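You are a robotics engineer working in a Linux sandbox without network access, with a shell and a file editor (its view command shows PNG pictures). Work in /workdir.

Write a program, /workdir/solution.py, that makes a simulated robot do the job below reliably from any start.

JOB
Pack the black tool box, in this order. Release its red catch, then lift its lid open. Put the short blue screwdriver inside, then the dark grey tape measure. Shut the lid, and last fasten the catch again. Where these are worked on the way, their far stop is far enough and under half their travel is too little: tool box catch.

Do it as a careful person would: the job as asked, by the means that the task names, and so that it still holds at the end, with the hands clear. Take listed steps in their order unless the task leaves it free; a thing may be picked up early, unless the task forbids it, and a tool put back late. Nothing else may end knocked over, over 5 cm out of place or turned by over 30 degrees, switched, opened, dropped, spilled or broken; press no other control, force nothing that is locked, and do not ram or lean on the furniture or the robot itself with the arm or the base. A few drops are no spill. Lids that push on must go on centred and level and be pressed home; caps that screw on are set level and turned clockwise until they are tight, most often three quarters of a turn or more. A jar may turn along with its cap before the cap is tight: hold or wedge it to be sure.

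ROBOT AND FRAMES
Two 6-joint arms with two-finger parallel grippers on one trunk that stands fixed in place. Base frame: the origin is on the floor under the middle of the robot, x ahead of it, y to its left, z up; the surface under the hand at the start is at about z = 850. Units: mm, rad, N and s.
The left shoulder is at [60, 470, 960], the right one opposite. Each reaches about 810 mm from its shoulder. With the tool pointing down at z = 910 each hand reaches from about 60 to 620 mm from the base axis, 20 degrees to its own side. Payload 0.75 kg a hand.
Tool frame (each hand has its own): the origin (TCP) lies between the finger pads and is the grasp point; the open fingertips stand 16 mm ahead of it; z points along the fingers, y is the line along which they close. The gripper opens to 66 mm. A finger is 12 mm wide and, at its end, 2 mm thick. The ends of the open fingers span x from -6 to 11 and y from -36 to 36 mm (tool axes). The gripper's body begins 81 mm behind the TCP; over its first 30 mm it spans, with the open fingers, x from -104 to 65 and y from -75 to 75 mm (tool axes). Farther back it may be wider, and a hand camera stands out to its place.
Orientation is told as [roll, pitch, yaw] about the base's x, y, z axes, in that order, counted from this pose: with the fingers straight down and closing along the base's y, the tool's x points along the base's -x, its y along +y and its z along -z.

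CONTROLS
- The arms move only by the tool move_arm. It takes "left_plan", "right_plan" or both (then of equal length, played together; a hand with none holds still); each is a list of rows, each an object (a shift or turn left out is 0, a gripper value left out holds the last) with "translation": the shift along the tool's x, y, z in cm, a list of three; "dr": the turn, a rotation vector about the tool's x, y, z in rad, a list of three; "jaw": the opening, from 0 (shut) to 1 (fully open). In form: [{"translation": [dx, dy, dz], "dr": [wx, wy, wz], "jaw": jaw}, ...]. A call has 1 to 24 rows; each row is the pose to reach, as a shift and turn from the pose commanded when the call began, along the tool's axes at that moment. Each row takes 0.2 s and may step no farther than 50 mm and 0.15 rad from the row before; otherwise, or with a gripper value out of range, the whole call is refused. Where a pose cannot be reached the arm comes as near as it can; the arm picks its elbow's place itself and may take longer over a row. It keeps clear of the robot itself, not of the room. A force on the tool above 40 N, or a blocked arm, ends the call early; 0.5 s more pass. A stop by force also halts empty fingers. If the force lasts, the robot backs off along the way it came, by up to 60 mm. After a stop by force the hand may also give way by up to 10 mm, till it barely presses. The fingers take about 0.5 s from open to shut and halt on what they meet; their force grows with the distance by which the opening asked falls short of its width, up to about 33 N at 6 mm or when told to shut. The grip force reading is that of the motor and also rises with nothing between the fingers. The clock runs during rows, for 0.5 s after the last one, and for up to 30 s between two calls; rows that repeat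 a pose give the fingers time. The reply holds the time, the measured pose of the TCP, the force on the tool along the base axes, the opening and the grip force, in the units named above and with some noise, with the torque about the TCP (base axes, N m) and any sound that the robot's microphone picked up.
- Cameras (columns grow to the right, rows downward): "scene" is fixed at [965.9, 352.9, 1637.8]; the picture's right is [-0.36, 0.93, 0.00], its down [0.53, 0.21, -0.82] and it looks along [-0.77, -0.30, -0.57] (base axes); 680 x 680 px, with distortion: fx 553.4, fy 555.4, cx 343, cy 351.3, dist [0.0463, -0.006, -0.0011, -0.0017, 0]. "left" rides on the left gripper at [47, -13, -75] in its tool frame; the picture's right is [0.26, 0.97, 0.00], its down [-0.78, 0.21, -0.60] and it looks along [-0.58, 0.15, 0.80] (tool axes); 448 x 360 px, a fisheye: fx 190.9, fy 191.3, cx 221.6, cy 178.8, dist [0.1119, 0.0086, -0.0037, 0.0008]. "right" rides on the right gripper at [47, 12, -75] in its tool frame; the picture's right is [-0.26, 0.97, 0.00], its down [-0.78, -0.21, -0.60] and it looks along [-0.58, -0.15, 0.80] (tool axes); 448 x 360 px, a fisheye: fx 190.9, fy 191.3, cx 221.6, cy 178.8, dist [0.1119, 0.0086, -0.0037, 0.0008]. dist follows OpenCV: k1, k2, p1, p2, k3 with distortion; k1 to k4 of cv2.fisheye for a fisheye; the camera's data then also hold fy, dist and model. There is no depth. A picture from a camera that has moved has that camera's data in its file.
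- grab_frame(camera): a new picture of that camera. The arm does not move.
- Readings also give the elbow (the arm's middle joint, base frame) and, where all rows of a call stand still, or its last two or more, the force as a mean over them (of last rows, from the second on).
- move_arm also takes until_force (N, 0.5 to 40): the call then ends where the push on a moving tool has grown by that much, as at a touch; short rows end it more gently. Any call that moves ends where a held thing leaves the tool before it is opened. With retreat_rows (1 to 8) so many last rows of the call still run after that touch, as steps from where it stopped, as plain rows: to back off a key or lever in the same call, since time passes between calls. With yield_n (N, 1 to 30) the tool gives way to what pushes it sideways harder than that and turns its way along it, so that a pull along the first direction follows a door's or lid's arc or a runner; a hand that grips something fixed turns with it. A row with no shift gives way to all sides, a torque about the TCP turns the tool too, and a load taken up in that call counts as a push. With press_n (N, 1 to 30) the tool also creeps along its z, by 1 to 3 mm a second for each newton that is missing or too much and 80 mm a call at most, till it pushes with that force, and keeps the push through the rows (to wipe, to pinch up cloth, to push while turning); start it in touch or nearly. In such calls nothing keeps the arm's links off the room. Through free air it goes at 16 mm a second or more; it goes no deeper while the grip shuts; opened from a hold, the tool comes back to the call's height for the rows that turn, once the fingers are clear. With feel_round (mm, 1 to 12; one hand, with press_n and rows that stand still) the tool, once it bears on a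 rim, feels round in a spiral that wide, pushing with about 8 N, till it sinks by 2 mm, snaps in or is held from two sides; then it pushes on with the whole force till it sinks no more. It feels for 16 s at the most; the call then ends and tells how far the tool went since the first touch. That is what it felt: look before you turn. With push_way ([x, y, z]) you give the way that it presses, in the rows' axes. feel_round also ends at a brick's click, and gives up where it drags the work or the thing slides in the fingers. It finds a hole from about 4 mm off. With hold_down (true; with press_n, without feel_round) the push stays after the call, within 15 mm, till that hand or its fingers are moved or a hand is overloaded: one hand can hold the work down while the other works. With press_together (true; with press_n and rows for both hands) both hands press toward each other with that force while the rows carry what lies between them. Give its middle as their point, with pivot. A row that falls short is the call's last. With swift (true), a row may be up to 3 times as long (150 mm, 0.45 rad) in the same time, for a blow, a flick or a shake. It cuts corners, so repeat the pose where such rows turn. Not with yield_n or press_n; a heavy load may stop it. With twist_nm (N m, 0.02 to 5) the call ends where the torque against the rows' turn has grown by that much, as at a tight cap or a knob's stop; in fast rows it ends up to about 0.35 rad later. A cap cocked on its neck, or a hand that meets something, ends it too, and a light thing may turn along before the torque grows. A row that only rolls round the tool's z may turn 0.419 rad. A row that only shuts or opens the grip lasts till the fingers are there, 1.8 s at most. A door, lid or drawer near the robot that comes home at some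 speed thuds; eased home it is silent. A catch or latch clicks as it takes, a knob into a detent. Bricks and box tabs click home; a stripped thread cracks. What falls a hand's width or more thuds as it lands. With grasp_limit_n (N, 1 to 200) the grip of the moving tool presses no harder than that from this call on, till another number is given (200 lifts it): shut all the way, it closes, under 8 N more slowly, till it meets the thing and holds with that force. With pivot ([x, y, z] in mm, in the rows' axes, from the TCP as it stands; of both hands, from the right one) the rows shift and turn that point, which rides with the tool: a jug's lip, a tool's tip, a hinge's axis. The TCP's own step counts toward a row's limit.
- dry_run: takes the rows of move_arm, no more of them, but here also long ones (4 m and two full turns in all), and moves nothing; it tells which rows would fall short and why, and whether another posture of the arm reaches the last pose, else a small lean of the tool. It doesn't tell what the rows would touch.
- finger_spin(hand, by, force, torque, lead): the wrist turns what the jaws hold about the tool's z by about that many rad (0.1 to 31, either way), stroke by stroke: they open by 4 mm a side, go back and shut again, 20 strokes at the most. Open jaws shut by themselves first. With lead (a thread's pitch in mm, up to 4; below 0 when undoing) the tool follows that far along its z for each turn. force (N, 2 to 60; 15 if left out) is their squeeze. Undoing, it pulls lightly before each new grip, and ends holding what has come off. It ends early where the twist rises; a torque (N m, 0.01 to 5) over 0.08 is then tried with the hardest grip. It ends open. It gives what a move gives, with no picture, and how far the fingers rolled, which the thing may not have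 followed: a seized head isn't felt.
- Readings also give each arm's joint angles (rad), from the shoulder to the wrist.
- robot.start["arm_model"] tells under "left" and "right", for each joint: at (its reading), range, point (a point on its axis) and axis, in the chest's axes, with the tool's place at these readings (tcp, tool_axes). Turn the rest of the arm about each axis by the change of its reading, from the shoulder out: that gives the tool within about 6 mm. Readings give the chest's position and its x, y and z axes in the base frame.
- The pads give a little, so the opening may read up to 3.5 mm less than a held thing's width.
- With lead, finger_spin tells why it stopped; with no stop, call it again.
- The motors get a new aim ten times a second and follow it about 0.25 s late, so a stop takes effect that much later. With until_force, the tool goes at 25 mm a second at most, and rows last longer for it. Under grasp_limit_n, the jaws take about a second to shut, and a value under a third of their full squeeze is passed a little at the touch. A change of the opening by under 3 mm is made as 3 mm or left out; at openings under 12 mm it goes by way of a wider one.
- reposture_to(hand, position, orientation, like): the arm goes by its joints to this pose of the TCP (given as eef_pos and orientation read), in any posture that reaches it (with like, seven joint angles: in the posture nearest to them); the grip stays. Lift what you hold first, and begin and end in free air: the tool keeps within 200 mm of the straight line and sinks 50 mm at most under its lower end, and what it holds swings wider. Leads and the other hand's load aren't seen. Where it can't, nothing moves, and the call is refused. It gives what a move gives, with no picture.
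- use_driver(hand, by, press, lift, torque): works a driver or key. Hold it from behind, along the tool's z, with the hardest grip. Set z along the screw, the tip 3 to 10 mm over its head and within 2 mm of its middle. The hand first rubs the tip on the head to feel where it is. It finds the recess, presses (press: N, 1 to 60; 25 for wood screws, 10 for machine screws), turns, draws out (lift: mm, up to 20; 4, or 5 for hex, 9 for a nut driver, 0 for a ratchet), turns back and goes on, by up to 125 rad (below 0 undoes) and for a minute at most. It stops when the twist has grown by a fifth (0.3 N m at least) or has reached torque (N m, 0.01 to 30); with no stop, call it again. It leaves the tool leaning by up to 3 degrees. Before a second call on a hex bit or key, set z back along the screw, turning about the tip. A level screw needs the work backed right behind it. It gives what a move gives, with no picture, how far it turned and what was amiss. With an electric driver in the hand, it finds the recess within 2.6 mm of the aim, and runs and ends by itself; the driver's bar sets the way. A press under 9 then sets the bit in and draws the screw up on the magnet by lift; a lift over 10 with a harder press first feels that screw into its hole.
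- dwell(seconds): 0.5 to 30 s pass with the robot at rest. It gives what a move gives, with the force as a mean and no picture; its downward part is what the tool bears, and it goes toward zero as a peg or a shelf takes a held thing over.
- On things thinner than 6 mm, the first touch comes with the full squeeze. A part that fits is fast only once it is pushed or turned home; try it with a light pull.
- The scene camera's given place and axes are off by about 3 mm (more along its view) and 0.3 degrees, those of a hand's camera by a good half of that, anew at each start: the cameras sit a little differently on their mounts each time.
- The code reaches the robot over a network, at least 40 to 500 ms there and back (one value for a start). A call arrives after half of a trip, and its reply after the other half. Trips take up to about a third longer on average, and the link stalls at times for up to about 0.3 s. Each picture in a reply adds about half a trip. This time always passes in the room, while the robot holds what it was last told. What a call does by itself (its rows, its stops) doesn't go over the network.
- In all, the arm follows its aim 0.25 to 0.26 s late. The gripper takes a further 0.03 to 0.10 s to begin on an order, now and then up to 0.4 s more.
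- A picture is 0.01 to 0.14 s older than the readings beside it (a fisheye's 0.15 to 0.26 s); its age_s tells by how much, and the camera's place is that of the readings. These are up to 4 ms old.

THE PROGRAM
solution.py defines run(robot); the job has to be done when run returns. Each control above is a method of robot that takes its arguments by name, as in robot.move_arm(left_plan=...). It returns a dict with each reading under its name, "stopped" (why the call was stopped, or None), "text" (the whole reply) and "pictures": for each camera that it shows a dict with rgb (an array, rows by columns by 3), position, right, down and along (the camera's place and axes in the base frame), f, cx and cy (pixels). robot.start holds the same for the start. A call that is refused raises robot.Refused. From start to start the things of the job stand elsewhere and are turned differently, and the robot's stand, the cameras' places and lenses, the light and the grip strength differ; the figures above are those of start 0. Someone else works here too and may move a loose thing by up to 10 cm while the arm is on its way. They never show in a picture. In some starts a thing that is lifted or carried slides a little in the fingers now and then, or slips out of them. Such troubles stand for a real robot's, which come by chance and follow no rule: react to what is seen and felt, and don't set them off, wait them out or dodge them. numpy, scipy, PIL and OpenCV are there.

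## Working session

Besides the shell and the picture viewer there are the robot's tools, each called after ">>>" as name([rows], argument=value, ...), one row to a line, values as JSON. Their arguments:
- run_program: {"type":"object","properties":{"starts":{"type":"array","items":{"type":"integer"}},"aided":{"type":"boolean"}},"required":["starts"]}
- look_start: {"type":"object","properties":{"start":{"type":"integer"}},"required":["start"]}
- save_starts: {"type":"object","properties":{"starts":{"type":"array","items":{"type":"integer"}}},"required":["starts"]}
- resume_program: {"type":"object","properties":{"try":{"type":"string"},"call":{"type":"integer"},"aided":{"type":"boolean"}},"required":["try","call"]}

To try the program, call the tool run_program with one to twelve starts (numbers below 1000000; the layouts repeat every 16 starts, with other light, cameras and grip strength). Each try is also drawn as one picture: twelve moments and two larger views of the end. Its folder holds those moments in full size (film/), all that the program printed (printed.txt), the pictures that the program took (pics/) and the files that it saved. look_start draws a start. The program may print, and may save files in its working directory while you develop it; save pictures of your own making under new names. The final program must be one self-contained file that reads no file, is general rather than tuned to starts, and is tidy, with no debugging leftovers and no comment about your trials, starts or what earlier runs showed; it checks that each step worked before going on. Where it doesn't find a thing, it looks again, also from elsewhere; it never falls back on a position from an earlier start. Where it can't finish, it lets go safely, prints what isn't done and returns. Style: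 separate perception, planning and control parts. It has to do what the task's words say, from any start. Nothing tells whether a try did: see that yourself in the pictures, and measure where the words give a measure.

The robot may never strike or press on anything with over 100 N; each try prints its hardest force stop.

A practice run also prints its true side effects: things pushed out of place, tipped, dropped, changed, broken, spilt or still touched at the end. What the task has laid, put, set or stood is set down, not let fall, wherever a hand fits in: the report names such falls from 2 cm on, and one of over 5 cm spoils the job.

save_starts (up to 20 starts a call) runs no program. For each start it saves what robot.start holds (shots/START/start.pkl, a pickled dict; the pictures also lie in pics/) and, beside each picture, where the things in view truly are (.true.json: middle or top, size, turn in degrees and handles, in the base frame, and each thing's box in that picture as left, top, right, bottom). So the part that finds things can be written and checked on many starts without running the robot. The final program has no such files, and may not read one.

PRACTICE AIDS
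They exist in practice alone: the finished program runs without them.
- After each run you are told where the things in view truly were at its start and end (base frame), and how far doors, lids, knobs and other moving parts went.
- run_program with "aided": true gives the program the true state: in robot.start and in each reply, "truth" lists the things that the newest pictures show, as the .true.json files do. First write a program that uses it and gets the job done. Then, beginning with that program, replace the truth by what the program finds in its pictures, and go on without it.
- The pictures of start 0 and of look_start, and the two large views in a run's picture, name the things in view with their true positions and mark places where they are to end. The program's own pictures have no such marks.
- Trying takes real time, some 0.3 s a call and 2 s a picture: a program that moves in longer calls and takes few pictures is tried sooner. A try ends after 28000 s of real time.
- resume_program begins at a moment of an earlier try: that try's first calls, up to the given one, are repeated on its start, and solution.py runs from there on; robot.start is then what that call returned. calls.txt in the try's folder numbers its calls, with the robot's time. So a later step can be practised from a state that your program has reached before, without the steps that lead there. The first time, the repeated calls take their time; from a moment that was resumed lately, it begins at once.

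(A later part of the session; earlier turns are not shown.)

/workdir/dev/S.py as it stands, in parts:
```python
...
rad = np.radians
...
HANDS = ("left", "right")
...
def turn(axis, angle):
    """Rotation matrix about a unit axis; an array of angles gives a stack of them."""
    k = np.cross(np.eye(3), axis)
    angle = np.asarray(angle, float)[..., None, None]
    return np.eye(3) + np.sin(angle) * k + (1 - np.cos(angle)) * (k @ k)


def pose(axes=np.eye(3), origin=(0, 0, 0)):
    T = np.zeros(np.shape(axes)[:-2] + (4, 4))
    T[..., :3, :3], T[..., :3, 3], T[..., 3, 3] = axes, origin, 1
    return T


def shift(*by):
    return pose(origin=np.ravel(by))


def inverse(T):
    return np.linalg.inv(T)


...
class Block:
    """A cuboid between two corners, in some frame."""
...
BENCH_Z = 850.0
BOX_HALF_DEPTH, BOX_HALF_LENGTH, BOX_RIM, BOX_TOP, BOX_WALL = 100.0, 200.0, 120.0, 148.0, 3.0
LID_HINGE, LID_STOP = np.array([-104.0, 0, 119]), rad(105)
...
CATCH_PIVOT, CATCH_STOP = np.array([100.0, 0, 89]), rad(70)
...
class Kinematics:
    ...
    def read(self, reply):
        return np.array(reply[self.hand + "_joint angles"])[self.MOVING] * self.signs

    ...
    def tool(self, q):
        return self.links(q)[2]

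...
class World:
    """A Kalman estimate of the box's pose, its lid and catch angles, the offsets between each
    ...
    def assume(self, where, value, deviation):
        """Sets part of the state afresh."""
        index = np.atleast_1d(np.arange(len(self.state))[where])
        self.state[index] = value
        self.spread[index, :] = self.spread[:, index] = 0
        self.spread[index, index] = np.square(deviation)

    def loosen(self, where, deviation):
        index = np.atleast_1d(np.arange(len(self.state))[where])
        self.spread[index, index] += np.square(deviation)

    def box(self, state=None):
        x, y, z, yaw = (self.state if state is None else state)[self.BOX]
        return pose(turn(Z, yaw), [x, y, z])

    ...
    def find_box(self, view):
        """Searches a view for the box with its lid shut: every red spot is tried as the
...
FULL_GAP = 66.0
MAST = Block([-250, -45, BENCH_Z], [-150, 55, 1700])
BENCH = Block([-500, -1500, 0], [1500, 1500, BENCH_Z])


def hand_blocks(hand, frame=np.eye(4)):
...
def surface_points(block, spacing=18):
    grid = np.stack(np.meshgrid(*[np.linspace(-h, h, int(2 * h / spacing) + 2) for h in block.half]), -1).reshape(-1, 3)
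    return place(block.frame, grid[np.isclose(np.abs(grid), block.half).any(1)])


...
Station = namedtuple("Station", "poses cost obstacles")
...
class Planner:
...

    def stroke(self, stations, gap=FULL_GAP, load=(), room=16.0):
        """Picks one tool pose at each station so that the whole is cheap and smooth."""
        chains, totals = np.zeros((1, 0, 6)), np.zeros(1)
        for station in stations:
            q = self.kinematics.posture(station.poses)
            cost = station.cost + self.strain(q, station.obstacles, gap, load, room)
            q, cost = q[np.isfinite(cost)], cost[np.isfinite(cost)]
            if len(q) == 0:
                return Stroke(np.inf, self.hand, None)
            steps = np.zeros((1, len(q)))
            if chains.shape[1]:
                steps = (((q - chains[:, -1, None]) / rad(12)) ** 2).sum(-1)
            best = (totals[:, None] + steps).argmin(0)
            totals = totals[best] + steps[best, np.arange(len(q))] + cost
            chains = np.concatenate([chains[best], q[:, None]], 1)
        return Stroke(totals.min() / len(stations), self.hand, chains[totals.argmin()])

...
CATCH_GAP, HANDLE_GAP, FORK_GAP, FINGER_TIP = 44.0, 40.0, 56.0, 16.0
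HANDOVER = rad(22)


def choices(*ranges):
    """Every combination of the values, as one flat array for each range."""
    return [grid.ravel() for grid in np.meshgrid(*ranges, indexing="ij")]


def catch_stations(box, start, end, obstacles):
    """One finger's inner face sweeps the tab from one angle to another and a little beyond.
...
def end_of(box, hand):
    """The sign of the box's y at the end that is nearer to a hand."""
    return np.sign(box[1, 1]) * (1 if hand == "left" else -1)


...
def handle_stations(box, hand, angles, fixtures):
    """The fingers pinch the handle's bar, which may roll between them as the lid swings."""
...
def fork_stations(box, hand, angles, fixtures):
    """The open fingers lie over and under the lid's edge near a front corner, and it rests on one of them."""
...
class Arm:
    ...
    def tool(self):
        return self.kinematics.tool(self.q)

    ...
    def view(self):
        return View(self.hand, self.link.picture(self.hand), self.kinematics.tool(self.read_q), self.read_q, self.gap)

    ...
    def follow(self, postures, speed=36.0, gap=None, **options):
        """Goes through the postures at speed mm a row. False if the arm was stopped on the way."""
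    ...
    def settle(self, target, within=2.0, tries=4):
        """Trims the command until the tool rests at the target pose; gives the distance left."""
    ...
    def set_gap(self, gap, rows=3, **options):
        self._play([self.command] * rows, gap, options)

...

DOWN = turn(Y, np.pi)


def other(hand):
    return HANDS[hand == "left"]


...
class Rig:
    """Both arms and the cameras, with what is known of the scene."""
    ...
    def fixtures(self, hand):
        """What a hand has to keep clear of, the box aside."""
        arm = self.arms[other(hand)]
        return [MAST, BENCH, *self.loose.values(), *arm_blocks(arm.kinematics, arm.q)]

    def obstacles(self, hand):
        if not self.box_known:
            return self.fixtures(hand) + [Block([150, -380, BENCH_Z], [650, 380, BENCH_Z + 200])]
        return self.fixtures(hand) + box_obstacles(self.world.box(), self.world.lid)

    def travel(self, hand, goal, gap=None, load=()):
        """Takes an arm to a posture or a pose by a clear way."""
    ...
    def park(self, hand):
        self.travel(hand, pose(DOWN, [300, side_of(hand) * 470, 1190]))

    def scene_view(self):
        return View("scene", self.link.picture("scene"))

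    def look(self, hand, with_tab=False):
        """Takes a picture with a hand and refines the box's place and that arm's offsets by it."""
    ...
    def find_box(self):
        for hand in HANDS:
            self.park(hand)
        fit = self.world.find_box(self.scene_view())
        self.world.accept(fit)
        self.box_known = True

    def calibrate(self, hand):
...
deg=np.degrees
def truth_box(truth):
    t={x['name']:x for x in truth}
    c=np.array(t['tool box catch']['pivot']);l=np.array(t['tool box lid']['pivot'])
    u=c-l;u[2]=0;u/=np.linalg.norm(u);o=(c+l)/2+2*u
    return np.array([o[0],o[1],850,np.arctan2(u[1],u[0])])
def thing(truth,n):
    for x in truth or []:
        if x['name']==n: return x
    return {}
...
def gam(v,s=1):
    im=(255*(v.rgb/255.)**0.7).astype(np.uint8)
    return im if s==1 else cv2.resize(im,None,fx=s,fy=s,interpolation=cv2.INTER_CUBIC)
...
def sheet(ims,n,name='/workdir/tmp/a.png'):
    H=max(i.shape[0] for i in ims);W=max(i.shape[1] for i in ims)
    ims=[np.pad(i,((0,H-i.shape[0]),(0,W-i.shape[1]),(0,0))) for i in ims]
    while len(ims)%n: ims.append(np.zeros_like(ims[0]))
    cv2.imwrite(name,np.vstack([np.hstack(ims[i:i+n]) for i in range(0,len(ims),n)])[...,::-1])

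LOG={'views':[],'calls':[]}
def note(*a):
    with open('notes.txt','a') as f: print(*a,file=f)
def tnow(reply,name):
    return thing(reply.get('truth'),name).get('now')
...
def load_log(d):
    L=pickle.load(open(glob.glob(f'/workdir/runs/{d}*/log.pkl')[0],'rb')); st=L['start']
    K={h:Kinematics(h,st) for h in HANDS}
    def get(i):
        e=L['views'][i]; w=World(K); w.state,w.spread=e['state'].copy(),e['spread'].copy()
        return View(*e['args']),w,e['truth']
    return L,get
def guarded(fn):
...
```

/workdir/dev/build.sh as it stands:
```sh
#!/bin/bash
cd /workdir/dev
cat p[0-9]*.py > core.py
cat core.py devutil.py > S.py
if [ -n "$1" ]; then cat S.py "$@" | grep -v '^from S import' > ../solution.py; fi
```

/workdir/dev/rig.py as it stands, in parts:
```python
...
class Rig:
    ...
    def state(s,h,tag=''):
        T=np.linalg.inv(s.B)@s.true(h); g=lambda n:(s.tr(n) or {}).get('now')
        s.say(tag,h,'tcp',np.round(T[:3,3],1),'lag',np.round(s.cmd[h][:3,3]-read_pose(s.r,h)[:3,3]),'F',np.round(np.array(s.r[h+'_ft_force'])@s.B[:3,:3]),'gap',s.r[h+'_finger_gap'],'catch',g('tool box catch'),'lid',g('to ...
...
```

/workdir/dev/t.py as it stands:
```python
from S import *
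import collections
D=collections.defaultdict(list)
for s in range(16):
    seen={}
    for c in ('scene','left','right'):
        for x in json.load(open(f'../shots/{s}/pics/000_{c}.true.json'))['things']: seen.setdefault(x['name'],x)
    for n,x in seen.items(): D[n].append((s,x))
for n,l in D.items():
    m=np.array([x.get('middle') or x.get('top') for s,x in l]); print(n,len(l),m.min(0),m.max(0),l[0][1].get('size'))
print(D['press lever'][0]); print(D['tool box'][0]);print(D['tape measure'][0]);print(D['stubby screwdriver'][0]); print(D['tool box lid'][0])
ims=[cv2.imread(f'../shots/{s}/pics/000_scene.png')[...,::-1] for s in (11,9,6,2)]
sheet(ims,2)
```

View /workdir/tmp/a.png

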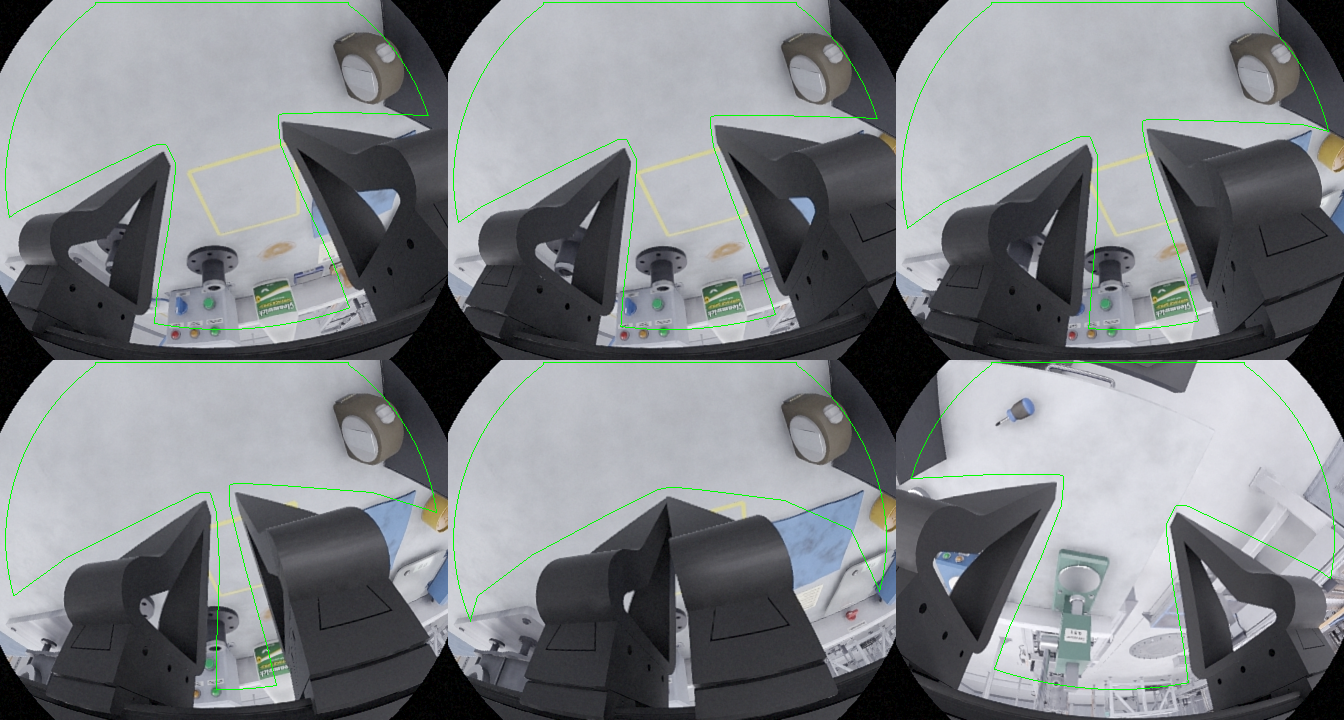

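```bash
cd /workdir/dev; sed -i "s/x.get('middle') or x.get('top')/x.get('middle') or x.get('top') or x.get('center') or x.get('centre') or [0,0,0]/" t.py; python3 t.py | cut -c1-700
```

```text
tool box catch 16 [ 189. -137.  961.] [465.  59. 961.] None
tool box lid 16 [ 300. -120.  996.] [484.  50. 996.] None
stubby screwdriver 16 [260. 176. 866.] [461. 417. 866.] [95.0, 36.0, 33.0]
tool box 16 [ 304. -119.  912.] [488.  50. 912.] [208.0, 400.0, 124.0]
tape measure 16 [ 268. -483.  883.] [ 536. -238.  883.] [72.0, 32.0, 67.0]
press ram 8 [ 720.  400. 1074.] [ 720.  500. 1074.] None
press lever 7 [ 741.  390. 1227.] [ 741.  441. 1227.] None
bronze bush of cover one 5 [500. 220. 884.] [620. 370. 884.] None
grease tin 4 [ 510. -150.  869.] [580.   0. 869.] [76.0, 76.0, 38.0]
bearing cover 2 [500. 270. 865.] [570. 363. 865.] [84.0, 83.0, 30.0]
ball bearing 3 [500.  20. 859.] [552. 120. 859.] [80.0, 80.0, 18.0]
(0, {'name': 'press lever', 'centre': [741.0, 440.0, 1227.0], 'handles': [[729.0, 440.0, 1345.0]], 'moves': 'turns', 'axis': [0.0, -1.0, 0.0], 'pivot': [755.0, 440.0, 1085.0], 'now': -0.0, 'shut_open': [0.0, 95.0], 'box': [562, 503, 686, 706]})
(0, {'name': 'tool box', 'centre': [342.0, -90.0, 912.0], 'size': [208.0, 400.0, 124.0], 'yaw': -165.0, 'tilt': 0, 'foot_top_z': [850.0, 974.0], 'box': [104, 399, 354, 526]})
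(0, {'name': 'tape measure', 'centre': [317.0, -409.0, 883.0], 'size': [72.0, 32.0, 67.0], 'yaw': -82.0, 'tilt': 1, 'foot_top_z': [850.0, 917.0], 'box': [94, 393, 129, 427]})
(0, {'name': 'stubby screwdriver', 'centre': [274.0, 339.0, 866.0], 'size': [95.0, 36.0, 33.0], 'yaw': 138.0, 'tilt': 0, 'foot_top_z': [850.0, 883.0], 'handles': [[293.0, 321.0, 866.0]], 'box': [452, 497, 499, 522]})
(0, {'name': 'tool box lid', 'centre': [346.0, -89.0, 996.0], 'handles': [[346.0, -89.0, 1034.0]], 'moves': 'turns', 'axis': [0.26, -0.96, 0.0], 'pivot': [246.0, -116.0, 969.0], 'now': -0.0, 'shut_open': [0.0, 105.0], 'box': [100, 372, 354, 477]})
```

View /workdir/tmp/a.png

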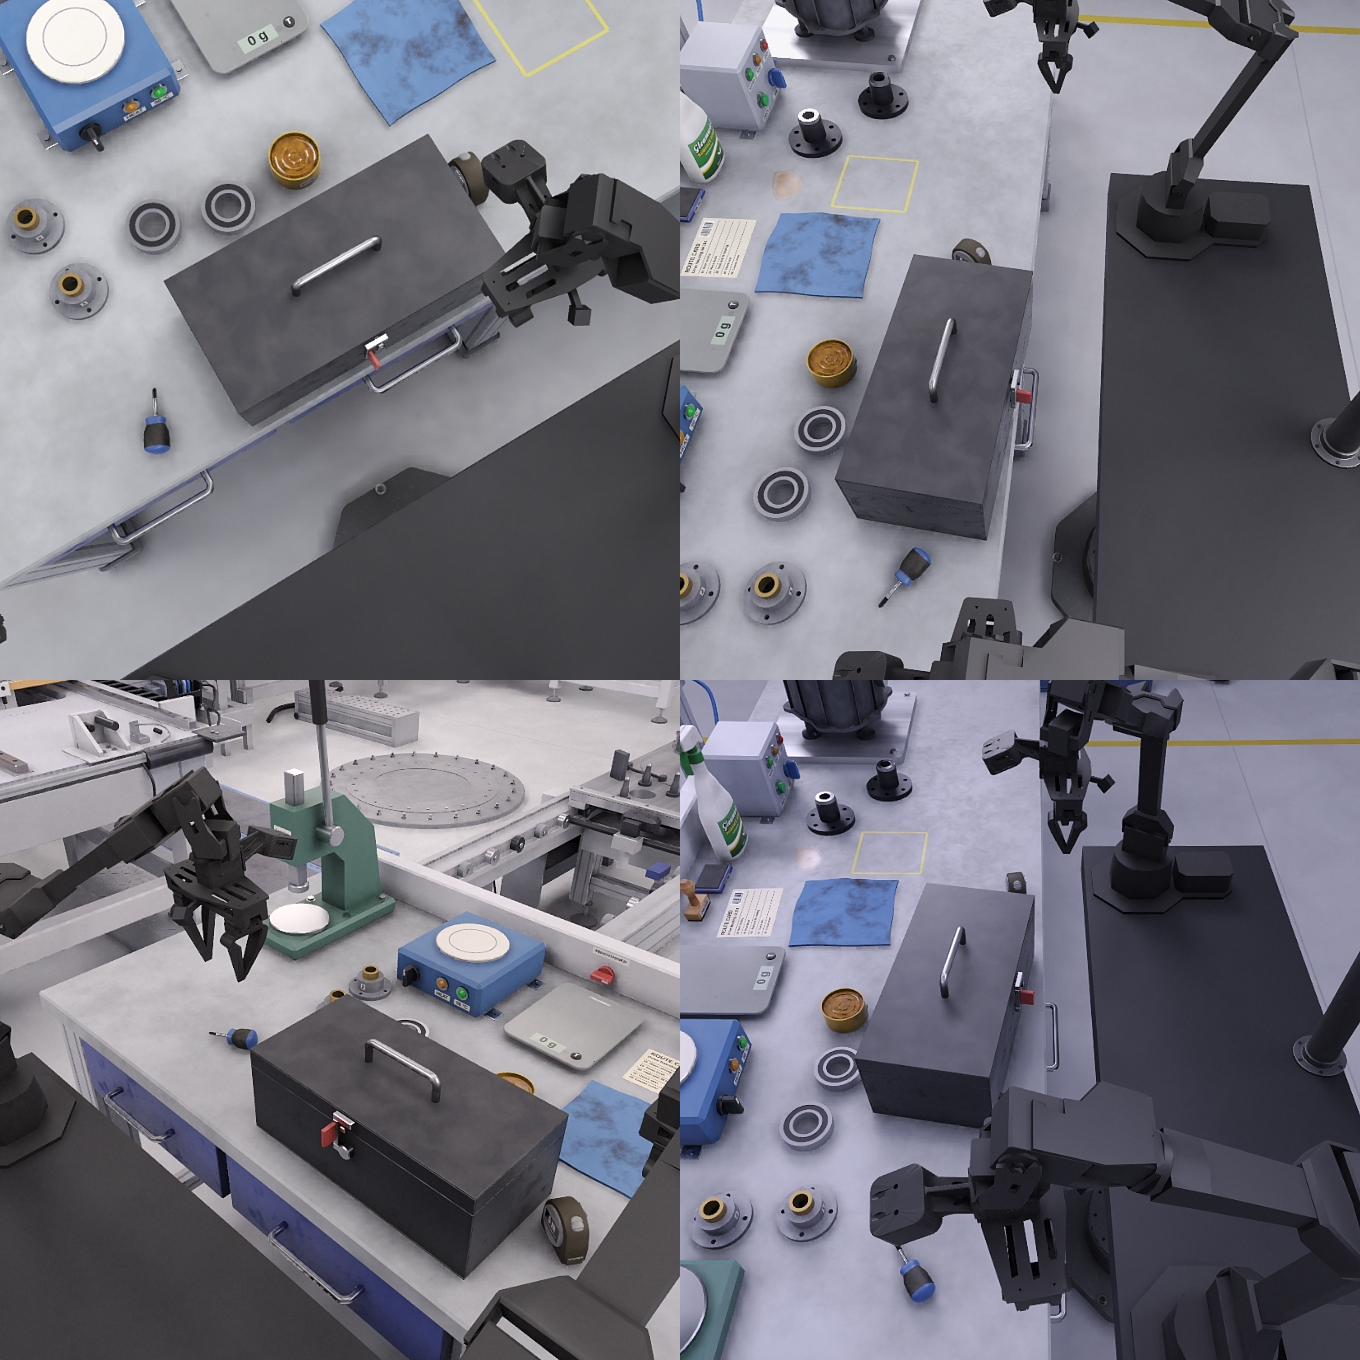

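```bash
cd /workdir/dev; python3 - <<'E'
s=open('p3a_planning.py').read()
s=s.replace('''BENCH = Block([-500, -1500, 0], [1500, 1500, BENCH_Z])
''','''BENCH = Block([-500, -1500, 0], [1500, 1500, BENCH_Z])
BACK_CORNERS = [Block([690, side * 330, BENCH_Z], [1200, side * 1200, 1500]) for side in (1, -1)]
''')
s=s.replace('''    def stroke(self, stations, gap=FULL_GAP, load=(), room=16.0):
        """Picks one tool pose at each station so that the whole is cheap and smooth."""
        chains, totals = np.zeros((1, 0, 6)), np.zeros(1)
''','''    def stroke(self, stations, gap=FULL_GAP, load=(), room=16.0, near=None):
        """Picks one tool pose at each station so that the whole is cheap and smooth,
        beginning near a posture if one is given."""
        chains, totals = np.reshape([] if near is None else near, (1, -1 if near is not None else 0, 6)), np.zeros(1)
''')
s=s.replace("chains[totals.argmin()])","chains[totals.argmin(), -len(stations):])")
open('p3a_planning.py','w').write(s)
s=open('p3b_strokes.py').read()
s+='''def stow_stations(box, hand, height, obstacles):
    """Straight down into the hand's own half of the open box, till the tool is at a height."""
    yaw, x, y = choices(rad(np.arange(0, 360, 15)), [-15, 0, 15, 30], [60, 80, 100])
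    spots = box @ pose(turn(Z, yaw) @ DOWN, np.stack([x, end_of(box, hand) * y, 0 * x], 1))
    cost = ((y - 100) / 60) ** 2
    return [Station(shift(0, 0, height + z) @ spots, cost, obstacles) for z in (BOX_RIM + 35, 70, 0)]


'''
s=s.replace("HANDOVER = rad(22)","HANDOVER = rad(22)\nDOWN = turn(Y, np.pi)")
open('p3b_strokes.py','w').write(s)
s=open('p5_rig.py').read()
s=s.replace("DOWN = turn(Y, np.pi)\n\n\n","")
s=s.replace("[MAST, BENCH, *self.loose","[MAST, BENCH, *BACK_CORNERS, *self.loose")
open('p5_rig.py','w').write(s)
E
cat > e6.py <<'E'
from S import *
def fitnote(f): note('fit',f and np.round([f.share,f.score,f.surprise],2),f and f.state[:4].round(2),f and deg(f.state[4:6]).round(1),truth_box(LOG['truth']).round(2) if thing(LOG['truth'],'tool box catch') and thing(LOG['truth'],'tool box lid') else '')
def take_up(g,h,make,gap,room):
    arm=g.arms[h];P=g.planners[h]
    s=P.stroke(make(h),gap,room=room); g.travel(h,s.postures[0],gap=gap)
    v,f=g.look(h,True); fitnote(f)
    s=P.stroke(make(h),gap,room=room,near=s.postures[0]); note('stroke',s.cost,deg(s.postures[[0,-1]]).round().tolist())
    arm.follow(s.postures[:2],12); note('settle',arm.settle(arm.kinematics.tool(s.postures[1])))
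    return s.postures[2:]
def catch(g,a,b):
    make=lambda h: catch_stations(g.world.box(),a,b,g.obstacles(h))
    h=min((g.planners[h].stroke(make(h),CATCH_GAP) for h in HANDS),key=lambda s:s.cost).hand
    arm=g.arms[h]; g.park(other(h))
    q=take_up(g,h,make,CATCH_GAP,16)
    arm.follow(q[:-2],7); note('settle',arm.settle(arm.kinematics.tool(q[-3]),tries=1))
    arm.follow(q[-2:],12); g.world.assume(World.CATCH_ANGLE,b,rad(2)); g.world.loosen(World.BOX,[1,1,0,rad(.3)]); fitnote(g.look(h,True)[1])
    print('catch',tnow(g.link.reply,'tool box catch'))
def lid(g,opening):
    w=g.world
    ha=lambda a: (lambda h: handle_stations(w.box(),h,(w.lid,a),g.fixtures(h)))
    fo=lambda a: (lambda h: fork_stations(w.box(),h,(w.lid,a),g.fixtures(h)))
    B=w.box()
    cost=lambda h: g.planners[h].stroke(handle_stations(B,h,(0,HANDOVER),[MAST,BENCH]),HANDLE_GAP,room=14).cost+g.planners[other(h)].stroke(fork_stations(B,other(h),(HANDOVER,LID_STOP),[MAST,BENCH]+BACK_CORNERS),FORK_GAP,room=12).cost
    A=min(HANDS,key=cost); F=other(A); a,f=g.arms[A],g.arms[F]
    if opening:
        g.park(F)
        qa=take_up(g,A,ha(HANDOVER),HANDLE_GAP,14); a.set_gap(0); a.follow(qa[:-1],8)
        w.assume(World.LID_ANGLE,HANDOVER-rad(2),rad(2)); w.loosen(World.BOX,[2,2,0,rad(.7)]); g.scene_view()
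        qf=take_up(g,F,fo(LID_STOP),FORK_GAP,12); f.view()
        a.set_gap(HANDLE_GAP); a.follow(qa[-1:],15); g.park(A); f.view()
        f.follow(qf[:-1],12); f.view(); f.follow(qf[-1:],15)
        w.assume(World.LID_ANGLE,LID_STOP,rad(1)); w.loosen(World.BOX,[2,2,0,rad(.7)]); fitnote(g.look(F,True)[1]); g.park(F)
    else:
        g.park(A)
        qf=take_up(g,F,fo(HANDOVER),FORK_GAP,12); f.follow(qf[:-1],12)
        w.assume(World.LID_ANGLE,HANDOVER-rad(5),rad(2)); w.loosen(World.BOX,[2,2,0,rad(.7)])
        qa=take_up(g,A,ha(0),HANDLE_GAP,14); a.set_gap(0)
        f.follow(qf[-1:],15); g.park(F)
        a.follow(qa[:-1],6); a.set_gap(HANDLE_GAP); a.follow(qa[-1:],15)
        w.assume(World.LID_ANGLE,0,1e-4); w.loosen(World.BOX,[2,2,0,rad(.7)]); fitnote(g.look(A,True)[1])
    print('lid',tnow(g.link.reply,'tool box lid'))
def item(g,h,name,z):
    arm=g.arms[h];K=arm.kinematics;P=g.planners[h]
    arm.view(); g.scene_view(); t=thing(LOG['truth'],name) or thing(g.link.robot.start['truth'],name)
    c=np.array(t.get('handles',[t['centre']])[0]); c[2]=850+z
    yaw=rad(t['yaw'])+np.array([0,np.pi]); G=pose(turn(Z,yaw)@DOWN,c)
    s=P.stroke([Station(shift(0,0,d)@G,0,g.obstacles(h)) for d in (130,60,0)],66,room=12)
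    g.travel(h,s.postures[0],gap=66); arm.view(); arm.follow(s.postures[1:2],15); arm.view()
    arm.follow(s.postures[2:],12); note('settle',arm.settle(K.tool(s.postures[2]))); arm.view(); arm.set_gap(0,4); z=arm.tool[2,3]-850
    arm.follow(s.postures[1::-1],20); arm.view()
    load=surface_points(Block([-60,-18,-15],[60,18,z-8]))
    s=P.stroke(stow_stations(g.world.box(),h,z+5,g.obstacles(h)[:-3]+g.obstacles(h)[-2:]),40,room=30)
    note('stow',s.cost,(inverse(g.world.box())@K.tool(s.postures[-1])).round(2).tolist())
    g.travel(h,s.postures[0],load=load); arm.view()
    arm.follow(s.postures[1:],12); note('settle',arm.settle(K.tool(s.postures[2]))); arm.view(); note(thing(LOG['truth'],name))
    arm.set_gap(arm.gap+16); arm.follow(s.postures[1::-1],20); arm.view(); note(thing(LOG['truth'],name))
    g.park(h)
def main(robot):
    g=Rig(robot)
    g.find_box()
    for h in HANDS: g.calibrate(h); g.park(h)
    catch(g,0,CATCH_STOP)
    lid(g,True); g.scene_view()
    item(g,'left','stubby screwdriver',21); item(g,'right','tape measure',45); g.scene_view()
    lid(g,False)
    catch(g,CATCH_STOP,0)
    for h in HANDS: g.park(h)
run=guarded(main)
E
./build.sh e6.py
```

```text
(no output)
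```

>>> run_program(starts=[11,0], aided=true)

```text
start 11: the program ran to its end; ended at 114 s after 45 calls; force stops 0; side effects: none; picture: runs/008_start11/film.png
truly, at the start (base frame, mm): tool box catch middle [373.0, -41.0, 961.0], turned to 0.0 degrees (shut 0.0, open 70.0); tool box lid middle [484.0, -50.0, 996.0], turned to -0.0 degrees (shut 0.0, open 105.0); stubby screwdriver middle [459.0, 262.0, 866.0], turned -23.0 degrees; tool box middle [488.0, -50.0, 912.0], turned 0.0 degrees; tape measure middle [536.0, -304.0, 883.0], turned -4.0 degrees
truly, at the end (base frame, mm): tool box catch middle [374.0, -27.0, 938.0], turned to 70.0 degrees (shut 0.0, open 70.0); tool box lid middle [642.0, -50.0, 1063.0], turned to 105.0 degrees (shut 0.0, open 105.0); stubby screwdriver middle [459.0, 262.0, 866.0], turned -23.0 degrees; tool box middle [489.0, -50.0, 912.0], turned 0.0 degrees; tape measure middle [536.0, -304.0, 883.0], turned -4.0 degrees; bronze bush of cover one middle [684.0, 270.0, 884.0], slid to 0.0 (shut 0.0, open 14.0); bearing cover middle [684.0, 270.0, 865.0], turned -90.0 degrees; ball bearing middle [714.0, 130.0, 859.0], turned -90.0 degrees; bronze bush of cover two middle [804.0, 280.0, 884.0], slid to 0.0 (shut 0.0, open 14.0); ball bearing middle [684.0, 20.0, 859.0], turned -90.0 degrees; bearing cover middle [804.0, 280.0, 865.0], turned -90.0 degrees; heater switch middle [867.0, 140.0, 890.0], turned to 0.0 degrees (shut 0.0, open 90.0); grease tin middle [694.0, -100.0, 869.0], turned -90.0 degrees; left bench drawer middle [529.0, 332.0, 715.0], slid to 0.0 (shut 0.0, open 380.0)
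truly, parts that move: tool box catch turns from 0 (shut) to 70 (open) degrees: 0 at the start, 0 to 70 on the way, 70 at the end; tool box lid turns from 0 (shut) to 105 (open) degrees: -0 at the start, -0 to 105 on the way, 105 at the end; right bench drawer slides from 0 (shut) to 380 (open) mm: 0 at the start, 0 to 0 on the way, 0 at the end; bronze bush of cover one slides from 0 (shut) to 14 (open) mm: 0 at the start, 0 to 0 on the way, 0 at the end; left bench drawer slides from 0 (shut) to 380 (open) mm: 0 at the start, 0 to 0 on the way, 0 at the end; heater switch turns from 0 (shut) to 90 (open) degrees: 0 at the start, 0 to 0 on the way, 0 at the end; parts scale tare button slides from 0 (shut) to 2 (open) mm: -0 at the start, -0 to -0 on the way, -0 at the end; bronze bush of cover two slides from 0 (shut) to 14 (open) mm: 0 at the start, 0 to 0 on the way, 0 at the end
catch 70.0
Traceback (most recent call last):
  File "solution.py", line 1069, in lid
    w.assume(World.LID_ANGLE,LID_STOP,rad(1)); w.loosen(World.BOX,[2,2,0,rad(.7)]); fitnote(g.look(F,True)[1]); g.park(F)
                                                                                                                ~~~~~~^^^
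  File "solution.py", line 926, in park
    self.travel(hand, pose(DOWN, [300, side_of(hand) * 470, 1190]))
    ~~~~~~~~~~~^^^^^^^^^^^^^^^^^^^^^^^^^^^^^^^^^^^^^^^^^^^^^^^^^^^^
  File "solution.py", line 921, in travel
    if arm.follow(self.planners[hand].way(arm.q, goal, obstacles, load=load), gap=gap):
                  ~~~~~~~~~~~~~~~~~~~~~~~^^^^^^^^^^^^^^^^^^^^^^^^^^^^^^^^^^^
  File "solution.py", line 678, in way
    raise Trouble(f"no clear way for the {self.hand} arm")
<run_path>.Trouble: no clear way for the left arm

start 0: the program ran to its end; ended at 150 s after 84 calls; force stops 0; side effects: tape measure is still touched; picture: runs/008_start0/film.png
truly, at the start (base frame, mm): tool box catch middle [455.0, -68.0, 961.0], turned to 0.0 degrees (shut 0.0, open 70.0); tool box lid middle [346.0, -89.0, 996.0], turned to -0.0 degrees (shut 0.0, open 105.0); stubby screwdriver middle [274.0, 339.0, 866.0], turned 138.0 degrees; tool box middle [342.0, -90.0, 912.0], turned -165.0 degrees; tape measure middle [317.0, -409.0, 883.0], turned -82.0 degrees; press ram middle [720.0, 500.0, 1074.0], slid to -0.0 (shut 0.0, open 42.0); press lever middle [741.0, 440.0, 1227.0], turned to -0.0 degrees (shut 0.0, open 95.0)
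truly, at the end (base frame, mm): tool box catch middle [455.0, -81.0, 938.0], turned to 70.0 degrees (shut 0.0, open 70.0); tool box lid middle [191.0, -130.0, 1063.0], turned to 105.0 degrees (shut 0.0, open 105.0); stubby screwdriver middle [345.0, 368.0, 866.0], turned 128.0 degrees; tool box middle [338.0, -90.0, 912.0], turned -165.0 degrees; tape measure middle [319.0, -407.0, 1012.0], turned -82.0 degrees; shop rag middle [633.0, -302.0, 853.0], its own corners [[526.0, -205.0, 853.0], [534.0, -403.0, 853.0], [732.0, -395.0, 854.0], [725.0, -198.0, 853.0]], 100% lying open; grease tin middle [580.0, -116.0, 869.0], turned -90.0 degrees; press ram middle [720.0, 500.0, 1074.0], slid to -0.0 (shut 0.0, open 42.0); press lever middle [741.0, 440.0, 1227.0], turned to -0.0 degrees (shut 0.0, open 95.0)
truly, parts that move: tool box catch turns from 0 (shut) to 70 (open) degrees: 0 at the start, 0 to 70 on the way, 70 at the end; tool box lid turns from 0 (shut) to 105 (open) degrees: -0 at the start, -0 to 105 on the way, 105 at the end; press ram slides from 0 (shut) to 42 (open) mm: -0 at the start, -0 to -0 on the way, -0 at the end; press lever turns from 0 (shut) to 95 (open) degrees: -0 at the start, -0 to -0 on the way, -0 at the end; bronze bush of cover one slides from 0 (shut) to 14 (open) mm: 0 at the start, 0 to 0 on the way, 0 at the end; right bench drawer slides from 0 (shut) to 380 (open) mm: 0 at the start, 0 to 0 on the way, 0 at the end; parts scale tare button slides from 0 (shut) to 2 (open) mm: -0 at the start, -0 to -0 on the way, -0 at the end; heater switch turns from 0 (shut) to 90 (open) degrees: 0 at the start, 0 to 0 on the way, 0 at the end
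catch 70.0
lid 105.0
Traceback (most recent call last):
  File "solution.py", line 1034, in run
    try: fn(robot)
         ~~^^^^^^^
  File "solution.py", line 1101, in main
    item(g,'left','stubby screwdriver',21); item(g,'right','tape measure',45); g.scene_view()
                                            ~~~~^^^^^^^^^^^^^^^^^^^^^^^^^^^^^
  File "solution.py", line 1090, in item
    note('stow',s.cost,(inverse(g.world.box())@K.tool(s.postures[-1])).round(2).tolist())
                                                      ~~~~~~~~~~^^^^
TypeError: 'NoneType' object is not subscriptable
```

```bash
cd /workdir/runs/; tail -n +14 008_start0/notes.txt | cut -c1-200; echo; grep -A100 -m1 'gap40' 008_start11/notes.txt | cut -c1-200
```

```text
  view 5 right
  c15 move_arm r rows13 t30 pos[306.0, -472.0, 1190.0] F[-10.0, 1.0, -14.0] gap66.0 g0.1 stop=None   0.0 -0.0
  c16 move_arm l rows3 t32 pos[298.0, 480.0, 1196.0] F[-8.0, -1.0, -13.0] gap66.0 g0.0 stop=None   0.0 -0.0
  c17 move_arm r rows16 t36 pos[483.0, -83.0, 976.0] F[-26.0, -14.0, -3.0] gap44.0 g0.0 stop=None   0.0 -0.0
  view 6 right
fit [ 0.77 73.59  2.27] [344.73 -90.25 850.24   0.26] [-0.   0.1] [345.93 -88.98 850.     0.26]
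stroke 1.143183356582371 [[26.0, 47.0, 46.0, 51.0, 92.0, 5.0], [26.0, 47.0, 40.0, 37.0, 98.0, 10.0]]
  c19 move_arm r rows6 t39 pos[468.0, -54.0, 954.0] F[-25.0, -14.0, -2.0] gap44.0 g0.1 stop=None   0.0 -0.0
  c20 move_arm r rows2 t40 pos[466.0, -54.0, 945.0] F[10.0, 5.0, 5.0] gap44.0 g0.1 stop=None   0.0 -0.0
settle 1.8590125020409793
  c21 move_arm r rows22 t45 pos[481.0, -99.0, 942.0] F[6.0, 4.0, 7.0] gap44.4 g1.5 stop=None   43.8 -0.0
  c22 move_arm r rows2 t46 pos[481.0, -100.0, 931.0] F[15.0, 12.0, 15.0] gap45.4 g4.4 stop=None   70.0 -0.0
settle 6.684699465567726
  c23 move_arm r rows7 t48 pos[494.0, -116.0, 972.0] F[33.0, 17.0, 5.0] gap44.0 g0.1 stop=None   70.0 -0.0
  view 7 right
fit [ 0.85 77.49  2.35] [344.28 -91.13 850.26   0.26] [-0.  73.7] [345.93 -89.47 850.     0.27]
  c25 move_arm r rows16 t53 pos[308.0, -470.0, 1190.0] F[11.0, 1.0, 10.0] gap44.0 g0.1 stop=None   70.0 -0.0
  c26 move_arm l rows16 t58 pos[162.0, 12.0, 1267.0] F[-6.0, 13.0, -14.0] gap40.0 g0.2 stop=None   70.0 -0.0
  c27 move_arm l rows16 t61 pos[339.0, -43.0, 1075.0] F[-3.0, 3.0, 2.0] gap40.0 g0.0 stop=None   70.0 -0.0
  view 8 left
fit [ 0.82 33.19  1.39] [344.68 -91.13 850.28   0.26] [-0.  73.7] [345.93 -89.47 850.     0.27]
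stroke 0.7901611872775557 [[-60.0, 28.0, 52.0, -8.0, 71.0, 16.0], [-64.0, 28.0, 46.0, -4.0, 77.0, 11.0]]
  c29 move_arm l rows7 t64 pos[344.0, -66.0, 1028.0] F[-12.0, 21.0, -6.0] gap40.0 g0.0 stop=None   70.0 -0.0
settle 0.8257572387814185
  c30 move_arm l rows3 t65 pos[345.0, -68.0, 1028.0] F[5.0, -9.0, 12.0] gap9.4 g33.1 stop=None   70.0 -0.0
  c31 move_arm l rows11 t68 pos[329.0, -70.0, 1047.0] F[5.0, 4.0, -11.0] gap9.2 g33.4 stop=None   70.0 10.8
  view 9 scene
  c33 move_arm r rows14 t72 pos[367.0, -350.0, 1073.0] F[3.0, 0.0, 6.0] gap56.0 g0.0 stop=None   70.0 12.0
  c34 move_arm r rows13 t75 pos[432.0, -318.0, 1026.0] F[2.0, -0.0, 4.0] gap56.0 g0.1 stop=None   70.0 12.7
  view 10 right
fit [ 0.88 77.94  4.24] [342.57 -90.76 850.12   0.26] [12.6 73.1] [342.43 -88.47 850.     0.27]
stroke 1.304189406026284 [[-8.0, 24.0, 109.0, 83.0, 101.0, 125.0], [-4.0, -35.0, 106.0, 44.0, 105.0, 80.0]]
  c36 move_arm r rows12 t80 pos[431.0, -252.0, 1017.0] F[-3.0, -2.0, -8.0] gap56.0 g0.0 stop=None   70.0 13.4
  c37 move_arm r rows2 t80 pos[432.0, -251.0, 1018.0] F[-16.0, -1.0, -1.0] gap56.0 g0.0 stop=None   70.0 13.6
  c38 move_arm r rows2 t82 pos[432.0, -252.0, 1015.0] F[-16.0, -1.0, 1.0] gap56.0 g0.1 stop=None   70.0 13.7
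settle 0.7414046757760512
  view 11 right
  c40 move_arm l rows3 t83 pos[319.0, -75.0, 1055.0] F[-0.0, 5.0, -10.0] gap40.6 g1.4 stop=None   70.0 7.9
  c41 move_arm l rows6 t85 pos[306.0, -52.0, 1109.0] F[9.0, -22.0, 9.0] gap40.1 g0.0 stop=None   70.0 7.8
  c42 move_arm l rows19 t89 pos[298.0, 479.0, 1195.0] F[11.0, -1.0, 9.0] gap40.1 g0.1 stop=None   70.0 7.7
  view 12 right
  c44 move_arm r rows17 t93 pos[380.0, -267.0, 1091.0] F[18.0, 4.0, -4.0] gap56.4 g1.0 stop=None   70.0 42.2
  c45 move_arm r rows17 t97 pos[301.0, -290.0, 1134.0] F[3.0, 0.0, -4.0] gap56.0 g0.1 stop=None   70.0 75.6
  c46 move_arm r rows16 t101 pos[233.0, -305.0, 1138.0] F[3.0, -0.0, -3.0] gap56.0 g0.0 stop=None   70.0 105.0
  view 13 right
  c48 move_arm r rows7 t103 pos[227.0, -348.0, 1190.0] F[1.0, 4.0, -10.0] gap56.0 g0.0 stop=None   70.0 105.0
  view 14 right
fit [ 0.94 75.38  1.27] [344.04 -89.24 850.03   0.25] [105.1  73. ] [342.43 -88.47 850.     0.27]
  c50 move_arm r rows14 t107 pos[304.0, -471.0, 1188.0] F[-9.0, -1.0, -14.0] gap56.0 g0.1 stop=None   70.0 105.0
  view 15 scene
  view 16 left
  view 17 scene
  c54 move_arm l rows9 t110 pos[300.0, 330.0, 1006.0] F[2.0, 0.0, 8.0] gap66.0 g0.0 stop=None   70.0 105.0
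  view 18 left
  c56 move_arm l rows7 t112 pos[300.0, 328.0, 936.0] F[2.0, -1.0, 7.0] gap66.0 g0.1 stop=None   70.0 105.0
  view 19 left
  c58 move_arm l rows8 t114 pos[301.0, 326.0, 875.0] F[1.0, -2.0, 7.0] gap66.0 g0.0 stop=None   70.0 105.0
  c59 move_arm l rows2 t115 pos[298.0, 328.0, 871.0] F[1.0, -3.0, 7.0] gap66.0 g0.2 stop=None   70.0 105.0
settle 1.0705981556511281
  view 20 left
  c61 move_arm l rows4 t117 pos[296.0, 328.0, 869.0] F[0.0, -1.0, 4.0] gap0.0 g25.9 stop=None   70.0 105.0
  c62 move_arm l rows9 t119 pos[299.0, 330.0, 1005.0] F[1.0, 0.0, -9.0] gap0.0 g26.4 stop=None   70.0 105.0
  view 21 left
stow 3.037342588480208 [[0.5, 0.87, -0.0, 0.0], [0.87, -0.5, -0.0, 60.0], [-0.0, -0.0, -1.0, 23.44], [0.0, 0.0, 0.0, 1.0]]
  c64 move_arm l rows12 t123 pos[311.0, 10.0, 1028.0] F[-13.0, 27.0, -12.0] gap0.0 g25.5 stop=None   70.0 105.0
  view 22 left
  c66 move_arm l rows17 t127 pos[336.0, -24.0, 873.0] F[3.0, -8.0, 6.0] gap0.0 g25.9 stop=None   70.0 105.0
  c67 move_arm l rows2 t128 pos[335.0, -24.0, 869.0] F[16.0, -28.0, 2.0] gap0.0 g25.3 stop=None   70.0 105.0
settle 0.9533538164301733
  view 23 left
{'name': 'stubby screwdriver', 'centre': [345.0, 368.0, 866.0], 'size': [95.0, 36.0, 33.0], 'yaw': 128.0, 'tilt': 22, 'foot_top_z': [844.0, 889.0], 'handles': [[361.0, 348.0, 866.0]]}
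  c69 move_arm l rows3 t130 pos[334.0, -24.0, 869.0] F[5.0, -10.0, -2.0] gap16.0 g0.0 stop=None   70.0 105.0
  c70 move_arm l rows11 t132 pos[310.0, 10.0, 1028.0] F[-0.0, 2.0, -8.0] gap16.0 g0.1 stop=None   70.0 105.0
  view 24 left
{'name': 'stubby screwdriver', 'centre': [345.0, 368.0, 866.0], 'size': [95.0, 36.0, 33.0], 'yaw': 128.0, 'tilt': 22, 'foot_top_z': [844.0, 889.0], 'handles': [[361.0, 348.0, 866.0]]}
  c72 move_arm l rows19 t137 pos[299.0, 479.0, 1194.0] F[11.0, -0.0, 10.0] gap16.0 g0.1 stop=None   70.0 105.0
  view 25 right
  view 26 scene
  c75 move_arm r rows14 t141 pos[321.0, -407.0, 1023.0] F[6.0, -0.0, 6.0] gap66.0 g0.0 stop=None   70.0 105.0
  view 27 right
  c77 move_arm r rows7 t143 pos[320.0, -406.0, 956.0] F[3.0, 0.0, 8.0] gap66.0 g0.0 stop=None   70.0 105.0
  view 28 right
  c79 move_arm r rows8 t145 pos[321.0, -404.0, 896.0] F[2.0, 1.0, 8.0] gap66.0 g0.1 stop=None   70.0 105.0
  c80 move_arm r rows2 t146 pos[318.0, -407.0, 892.0] F[4.0, 0.0, 6.0] gap66.0 g0.1 stop=None   70.0 105.0
settle 0.8389135353575246
  view 29 right
  c82 move_arm r rows4 t148 pos[318.0, -407.0, 892.0] F[5.0, -0.0, 8.0] gap31.6 g32.9 stop=None   70.0 105.0
  c83 move_arm r rows9 t150 pos[319.0, -406.0, 1021.0] F[-1.0, 2.0, -13.0] gap31.6 g32.8 stop=None   70.0 105.0
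  view 30 right

  c26 move_arm r rows16 t73 pos[479.0, -90.0, 1086.0] F[-14.0, -12.0, -6.0] gap40.0 g0.0 stop=None   70.0 -0.0
  view 7 right
fit [ 0.78 53.02  1.55] [483.3  -48.41 850.2   -3.14] [-0.  69.6] [484.   -50.   850.     3.14]
stroke 0.8616160345088937 [[36.0, 24.0, 58.0, 20.0, 73.0, 121.0], [35.0, 26.0, 50.0, 15.0, 73.0, 120.0]]
  c28 move_arm r rows8 t76 pos[484.0, -63.0, 1044.0] F[2.0, 1.0, 6.0] gap40.0 g0.1 stop=None   70.0 -0.0
  c29 move_arm r rows2 t78 pos[484.0, -63.0, 1032.0] F[-1.0, -1.0, 4.0] gap40.0 g0.0 stop=None   70.0 -0.0
settle 0.847747437206251
  c30 move_arm r rows3 t79 pos[483.0, -62.0, 1030.0] F[-8.0, -6.0, -0.0] gap9.4 g32.7 stop=None   70.0 -0.0
  c31 move_arm r rows9 t82 pos[515.0, -62.0, 1064.0] F[-25.0, -18.0, -18.0] gap8.6 g33.2 stop=None   70.0 21.9
  view 8 scene
  c33 move_arm l rows17 t88 pos[470.0, 190.0, 1022.0] F[-4.0, 2.0, 4.0] gap56.2 g0.0 stop=None   70.0 22.3
  view 9 left
fit [ 0.93 91.19  2.06] [482.81 -47.2  850.26  -3.14] [22.1 69.6] [485.   -50.   850.     3.14]
stroke 1.4608157161993915 [[-10.0, 37.0, 85.0, -92.0, 101.0, 10.0], [-11.0, 53.0, 60.0, -124.0, 85.0, -78.0]]
  c35 move_arm l rows9 t92 pos[456.0, 131.0, 1034.0] F[15.0, -4.0, -5.0] gap56.2 g0.1 stop=None   70.0 22.4
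settle 0.9180568753786723
  view 10 left
  c37 move_arm r rows3 t94 pos[518.0, -62.0, 1066.0] F[6.0, 5.0, 1.0] gap40.0 g0.0 stop=None   70.0 16.6
  c38 move_arm r rows6 t96 pos[505.0, -90.0, 1115.0] F[20.0, 16.0, 8.0] gap40.0 g0.1 stop=None   70.0 16.6
  c39 move_arm r rows16 t100 pos[305.0, -478.0, 1190.0] F[12.0, 2.0, 8.0] gap40.0 g0.0 stop=None   70.0 16.6
  view 11 left
  c41 move_arm l rows21 t106 pos[543.0, 129.0, 1110.0] F[-24.0, 7.0, -1.0] gap56.2 g1.3 stop=None   70.0 61.5
  c42 move_arm l rows20 t111 pos[639.0, 128.0, 1106.0] F[-26.0, 9.0, 1.0] gap56.2 g0.0 stop=None   70.0 105.0
  view 12 left
  c44 move_arm l rows7 t114 pos[633.0, 184.0, 1070.0] F[28.0, -7.0, -6.0] gap56.2 g0.1 stop=None   70.0 105.0
  view 13 left
fit [ 0.92 75.11  1.22] [482.83 -46.43 850.17  -3.13] [104.9  69.6] [485.   -50.   850.     3.14]
```

View /workdir/runs/008_start0/film.png

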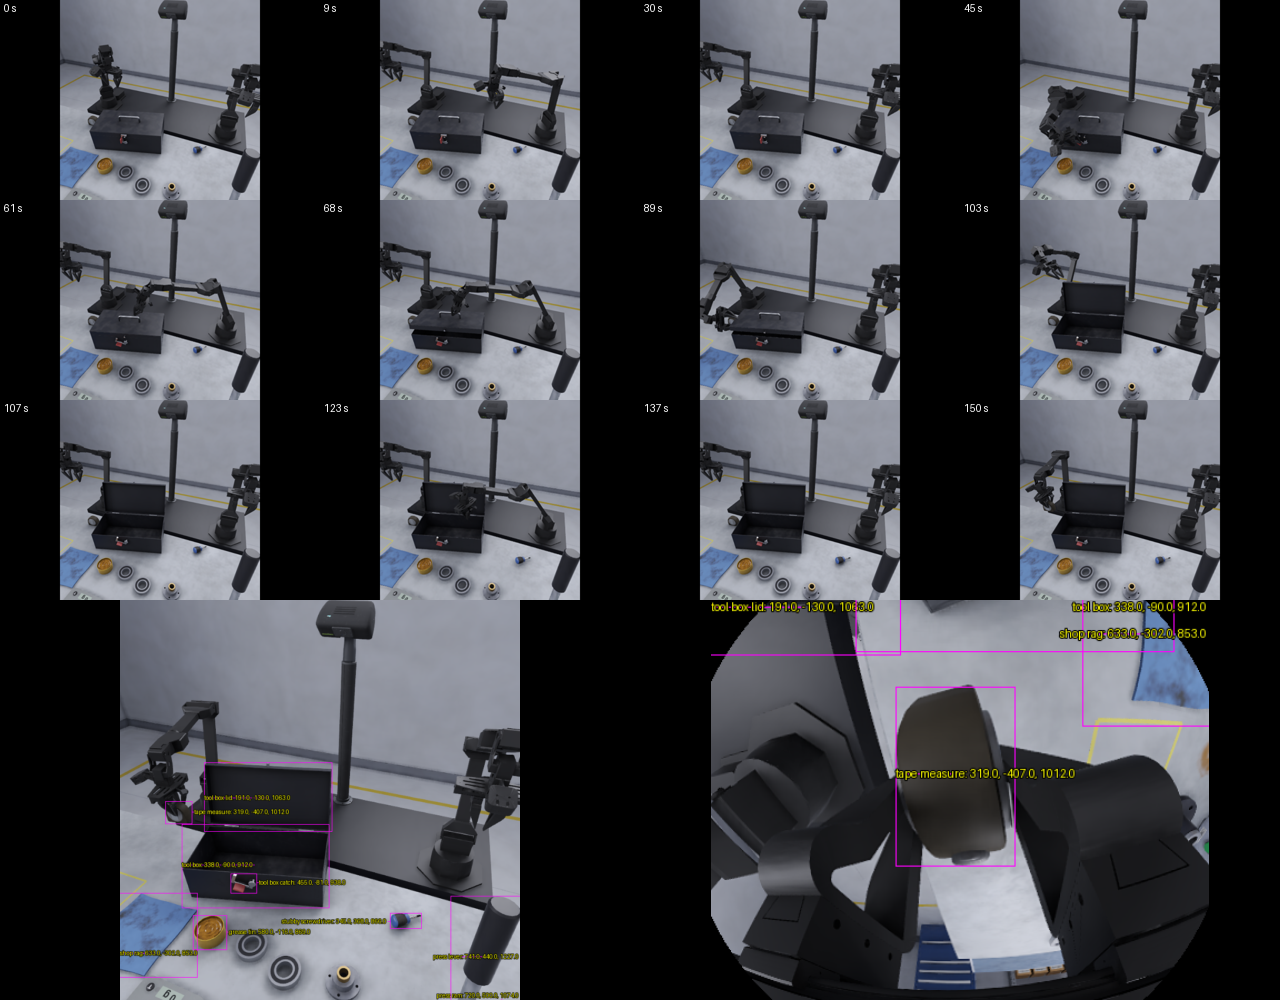

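```bash
cd /workdir/dev; cat > t.py <<'E'
from S import *
L,get=load_log('008_start0')
ims=[]
for i in (16,18,19,20,22,23,25,27,28,29,10,11):
    v,w,t=get(i); ims.append(gam(v)); print(i,thing(t,'stubby screwdriver').get('centre'))
sheet(ims,3)
E
python3 t.py
```

```text
16 [274.0, 339.0, 866.0]
18 [274.0, 339.0, 866.0]
19 [345.0, 368.0, 866.0]
20 [345.0, 368.0, 866.0]
22 [345.0, 368.0, 866.0]
23 [345.0, 368.0, 866.0]
25 [345.0, 368.0, 866.0]
27 [345.0, 368.0, 866.0]
28 [345.0, 368.0, 866.0]
29 [345.0, 368.0, 866.0]
10 [274.0, 339.0, 866.0]
11 [274.0, 339.0, 866.0]
```

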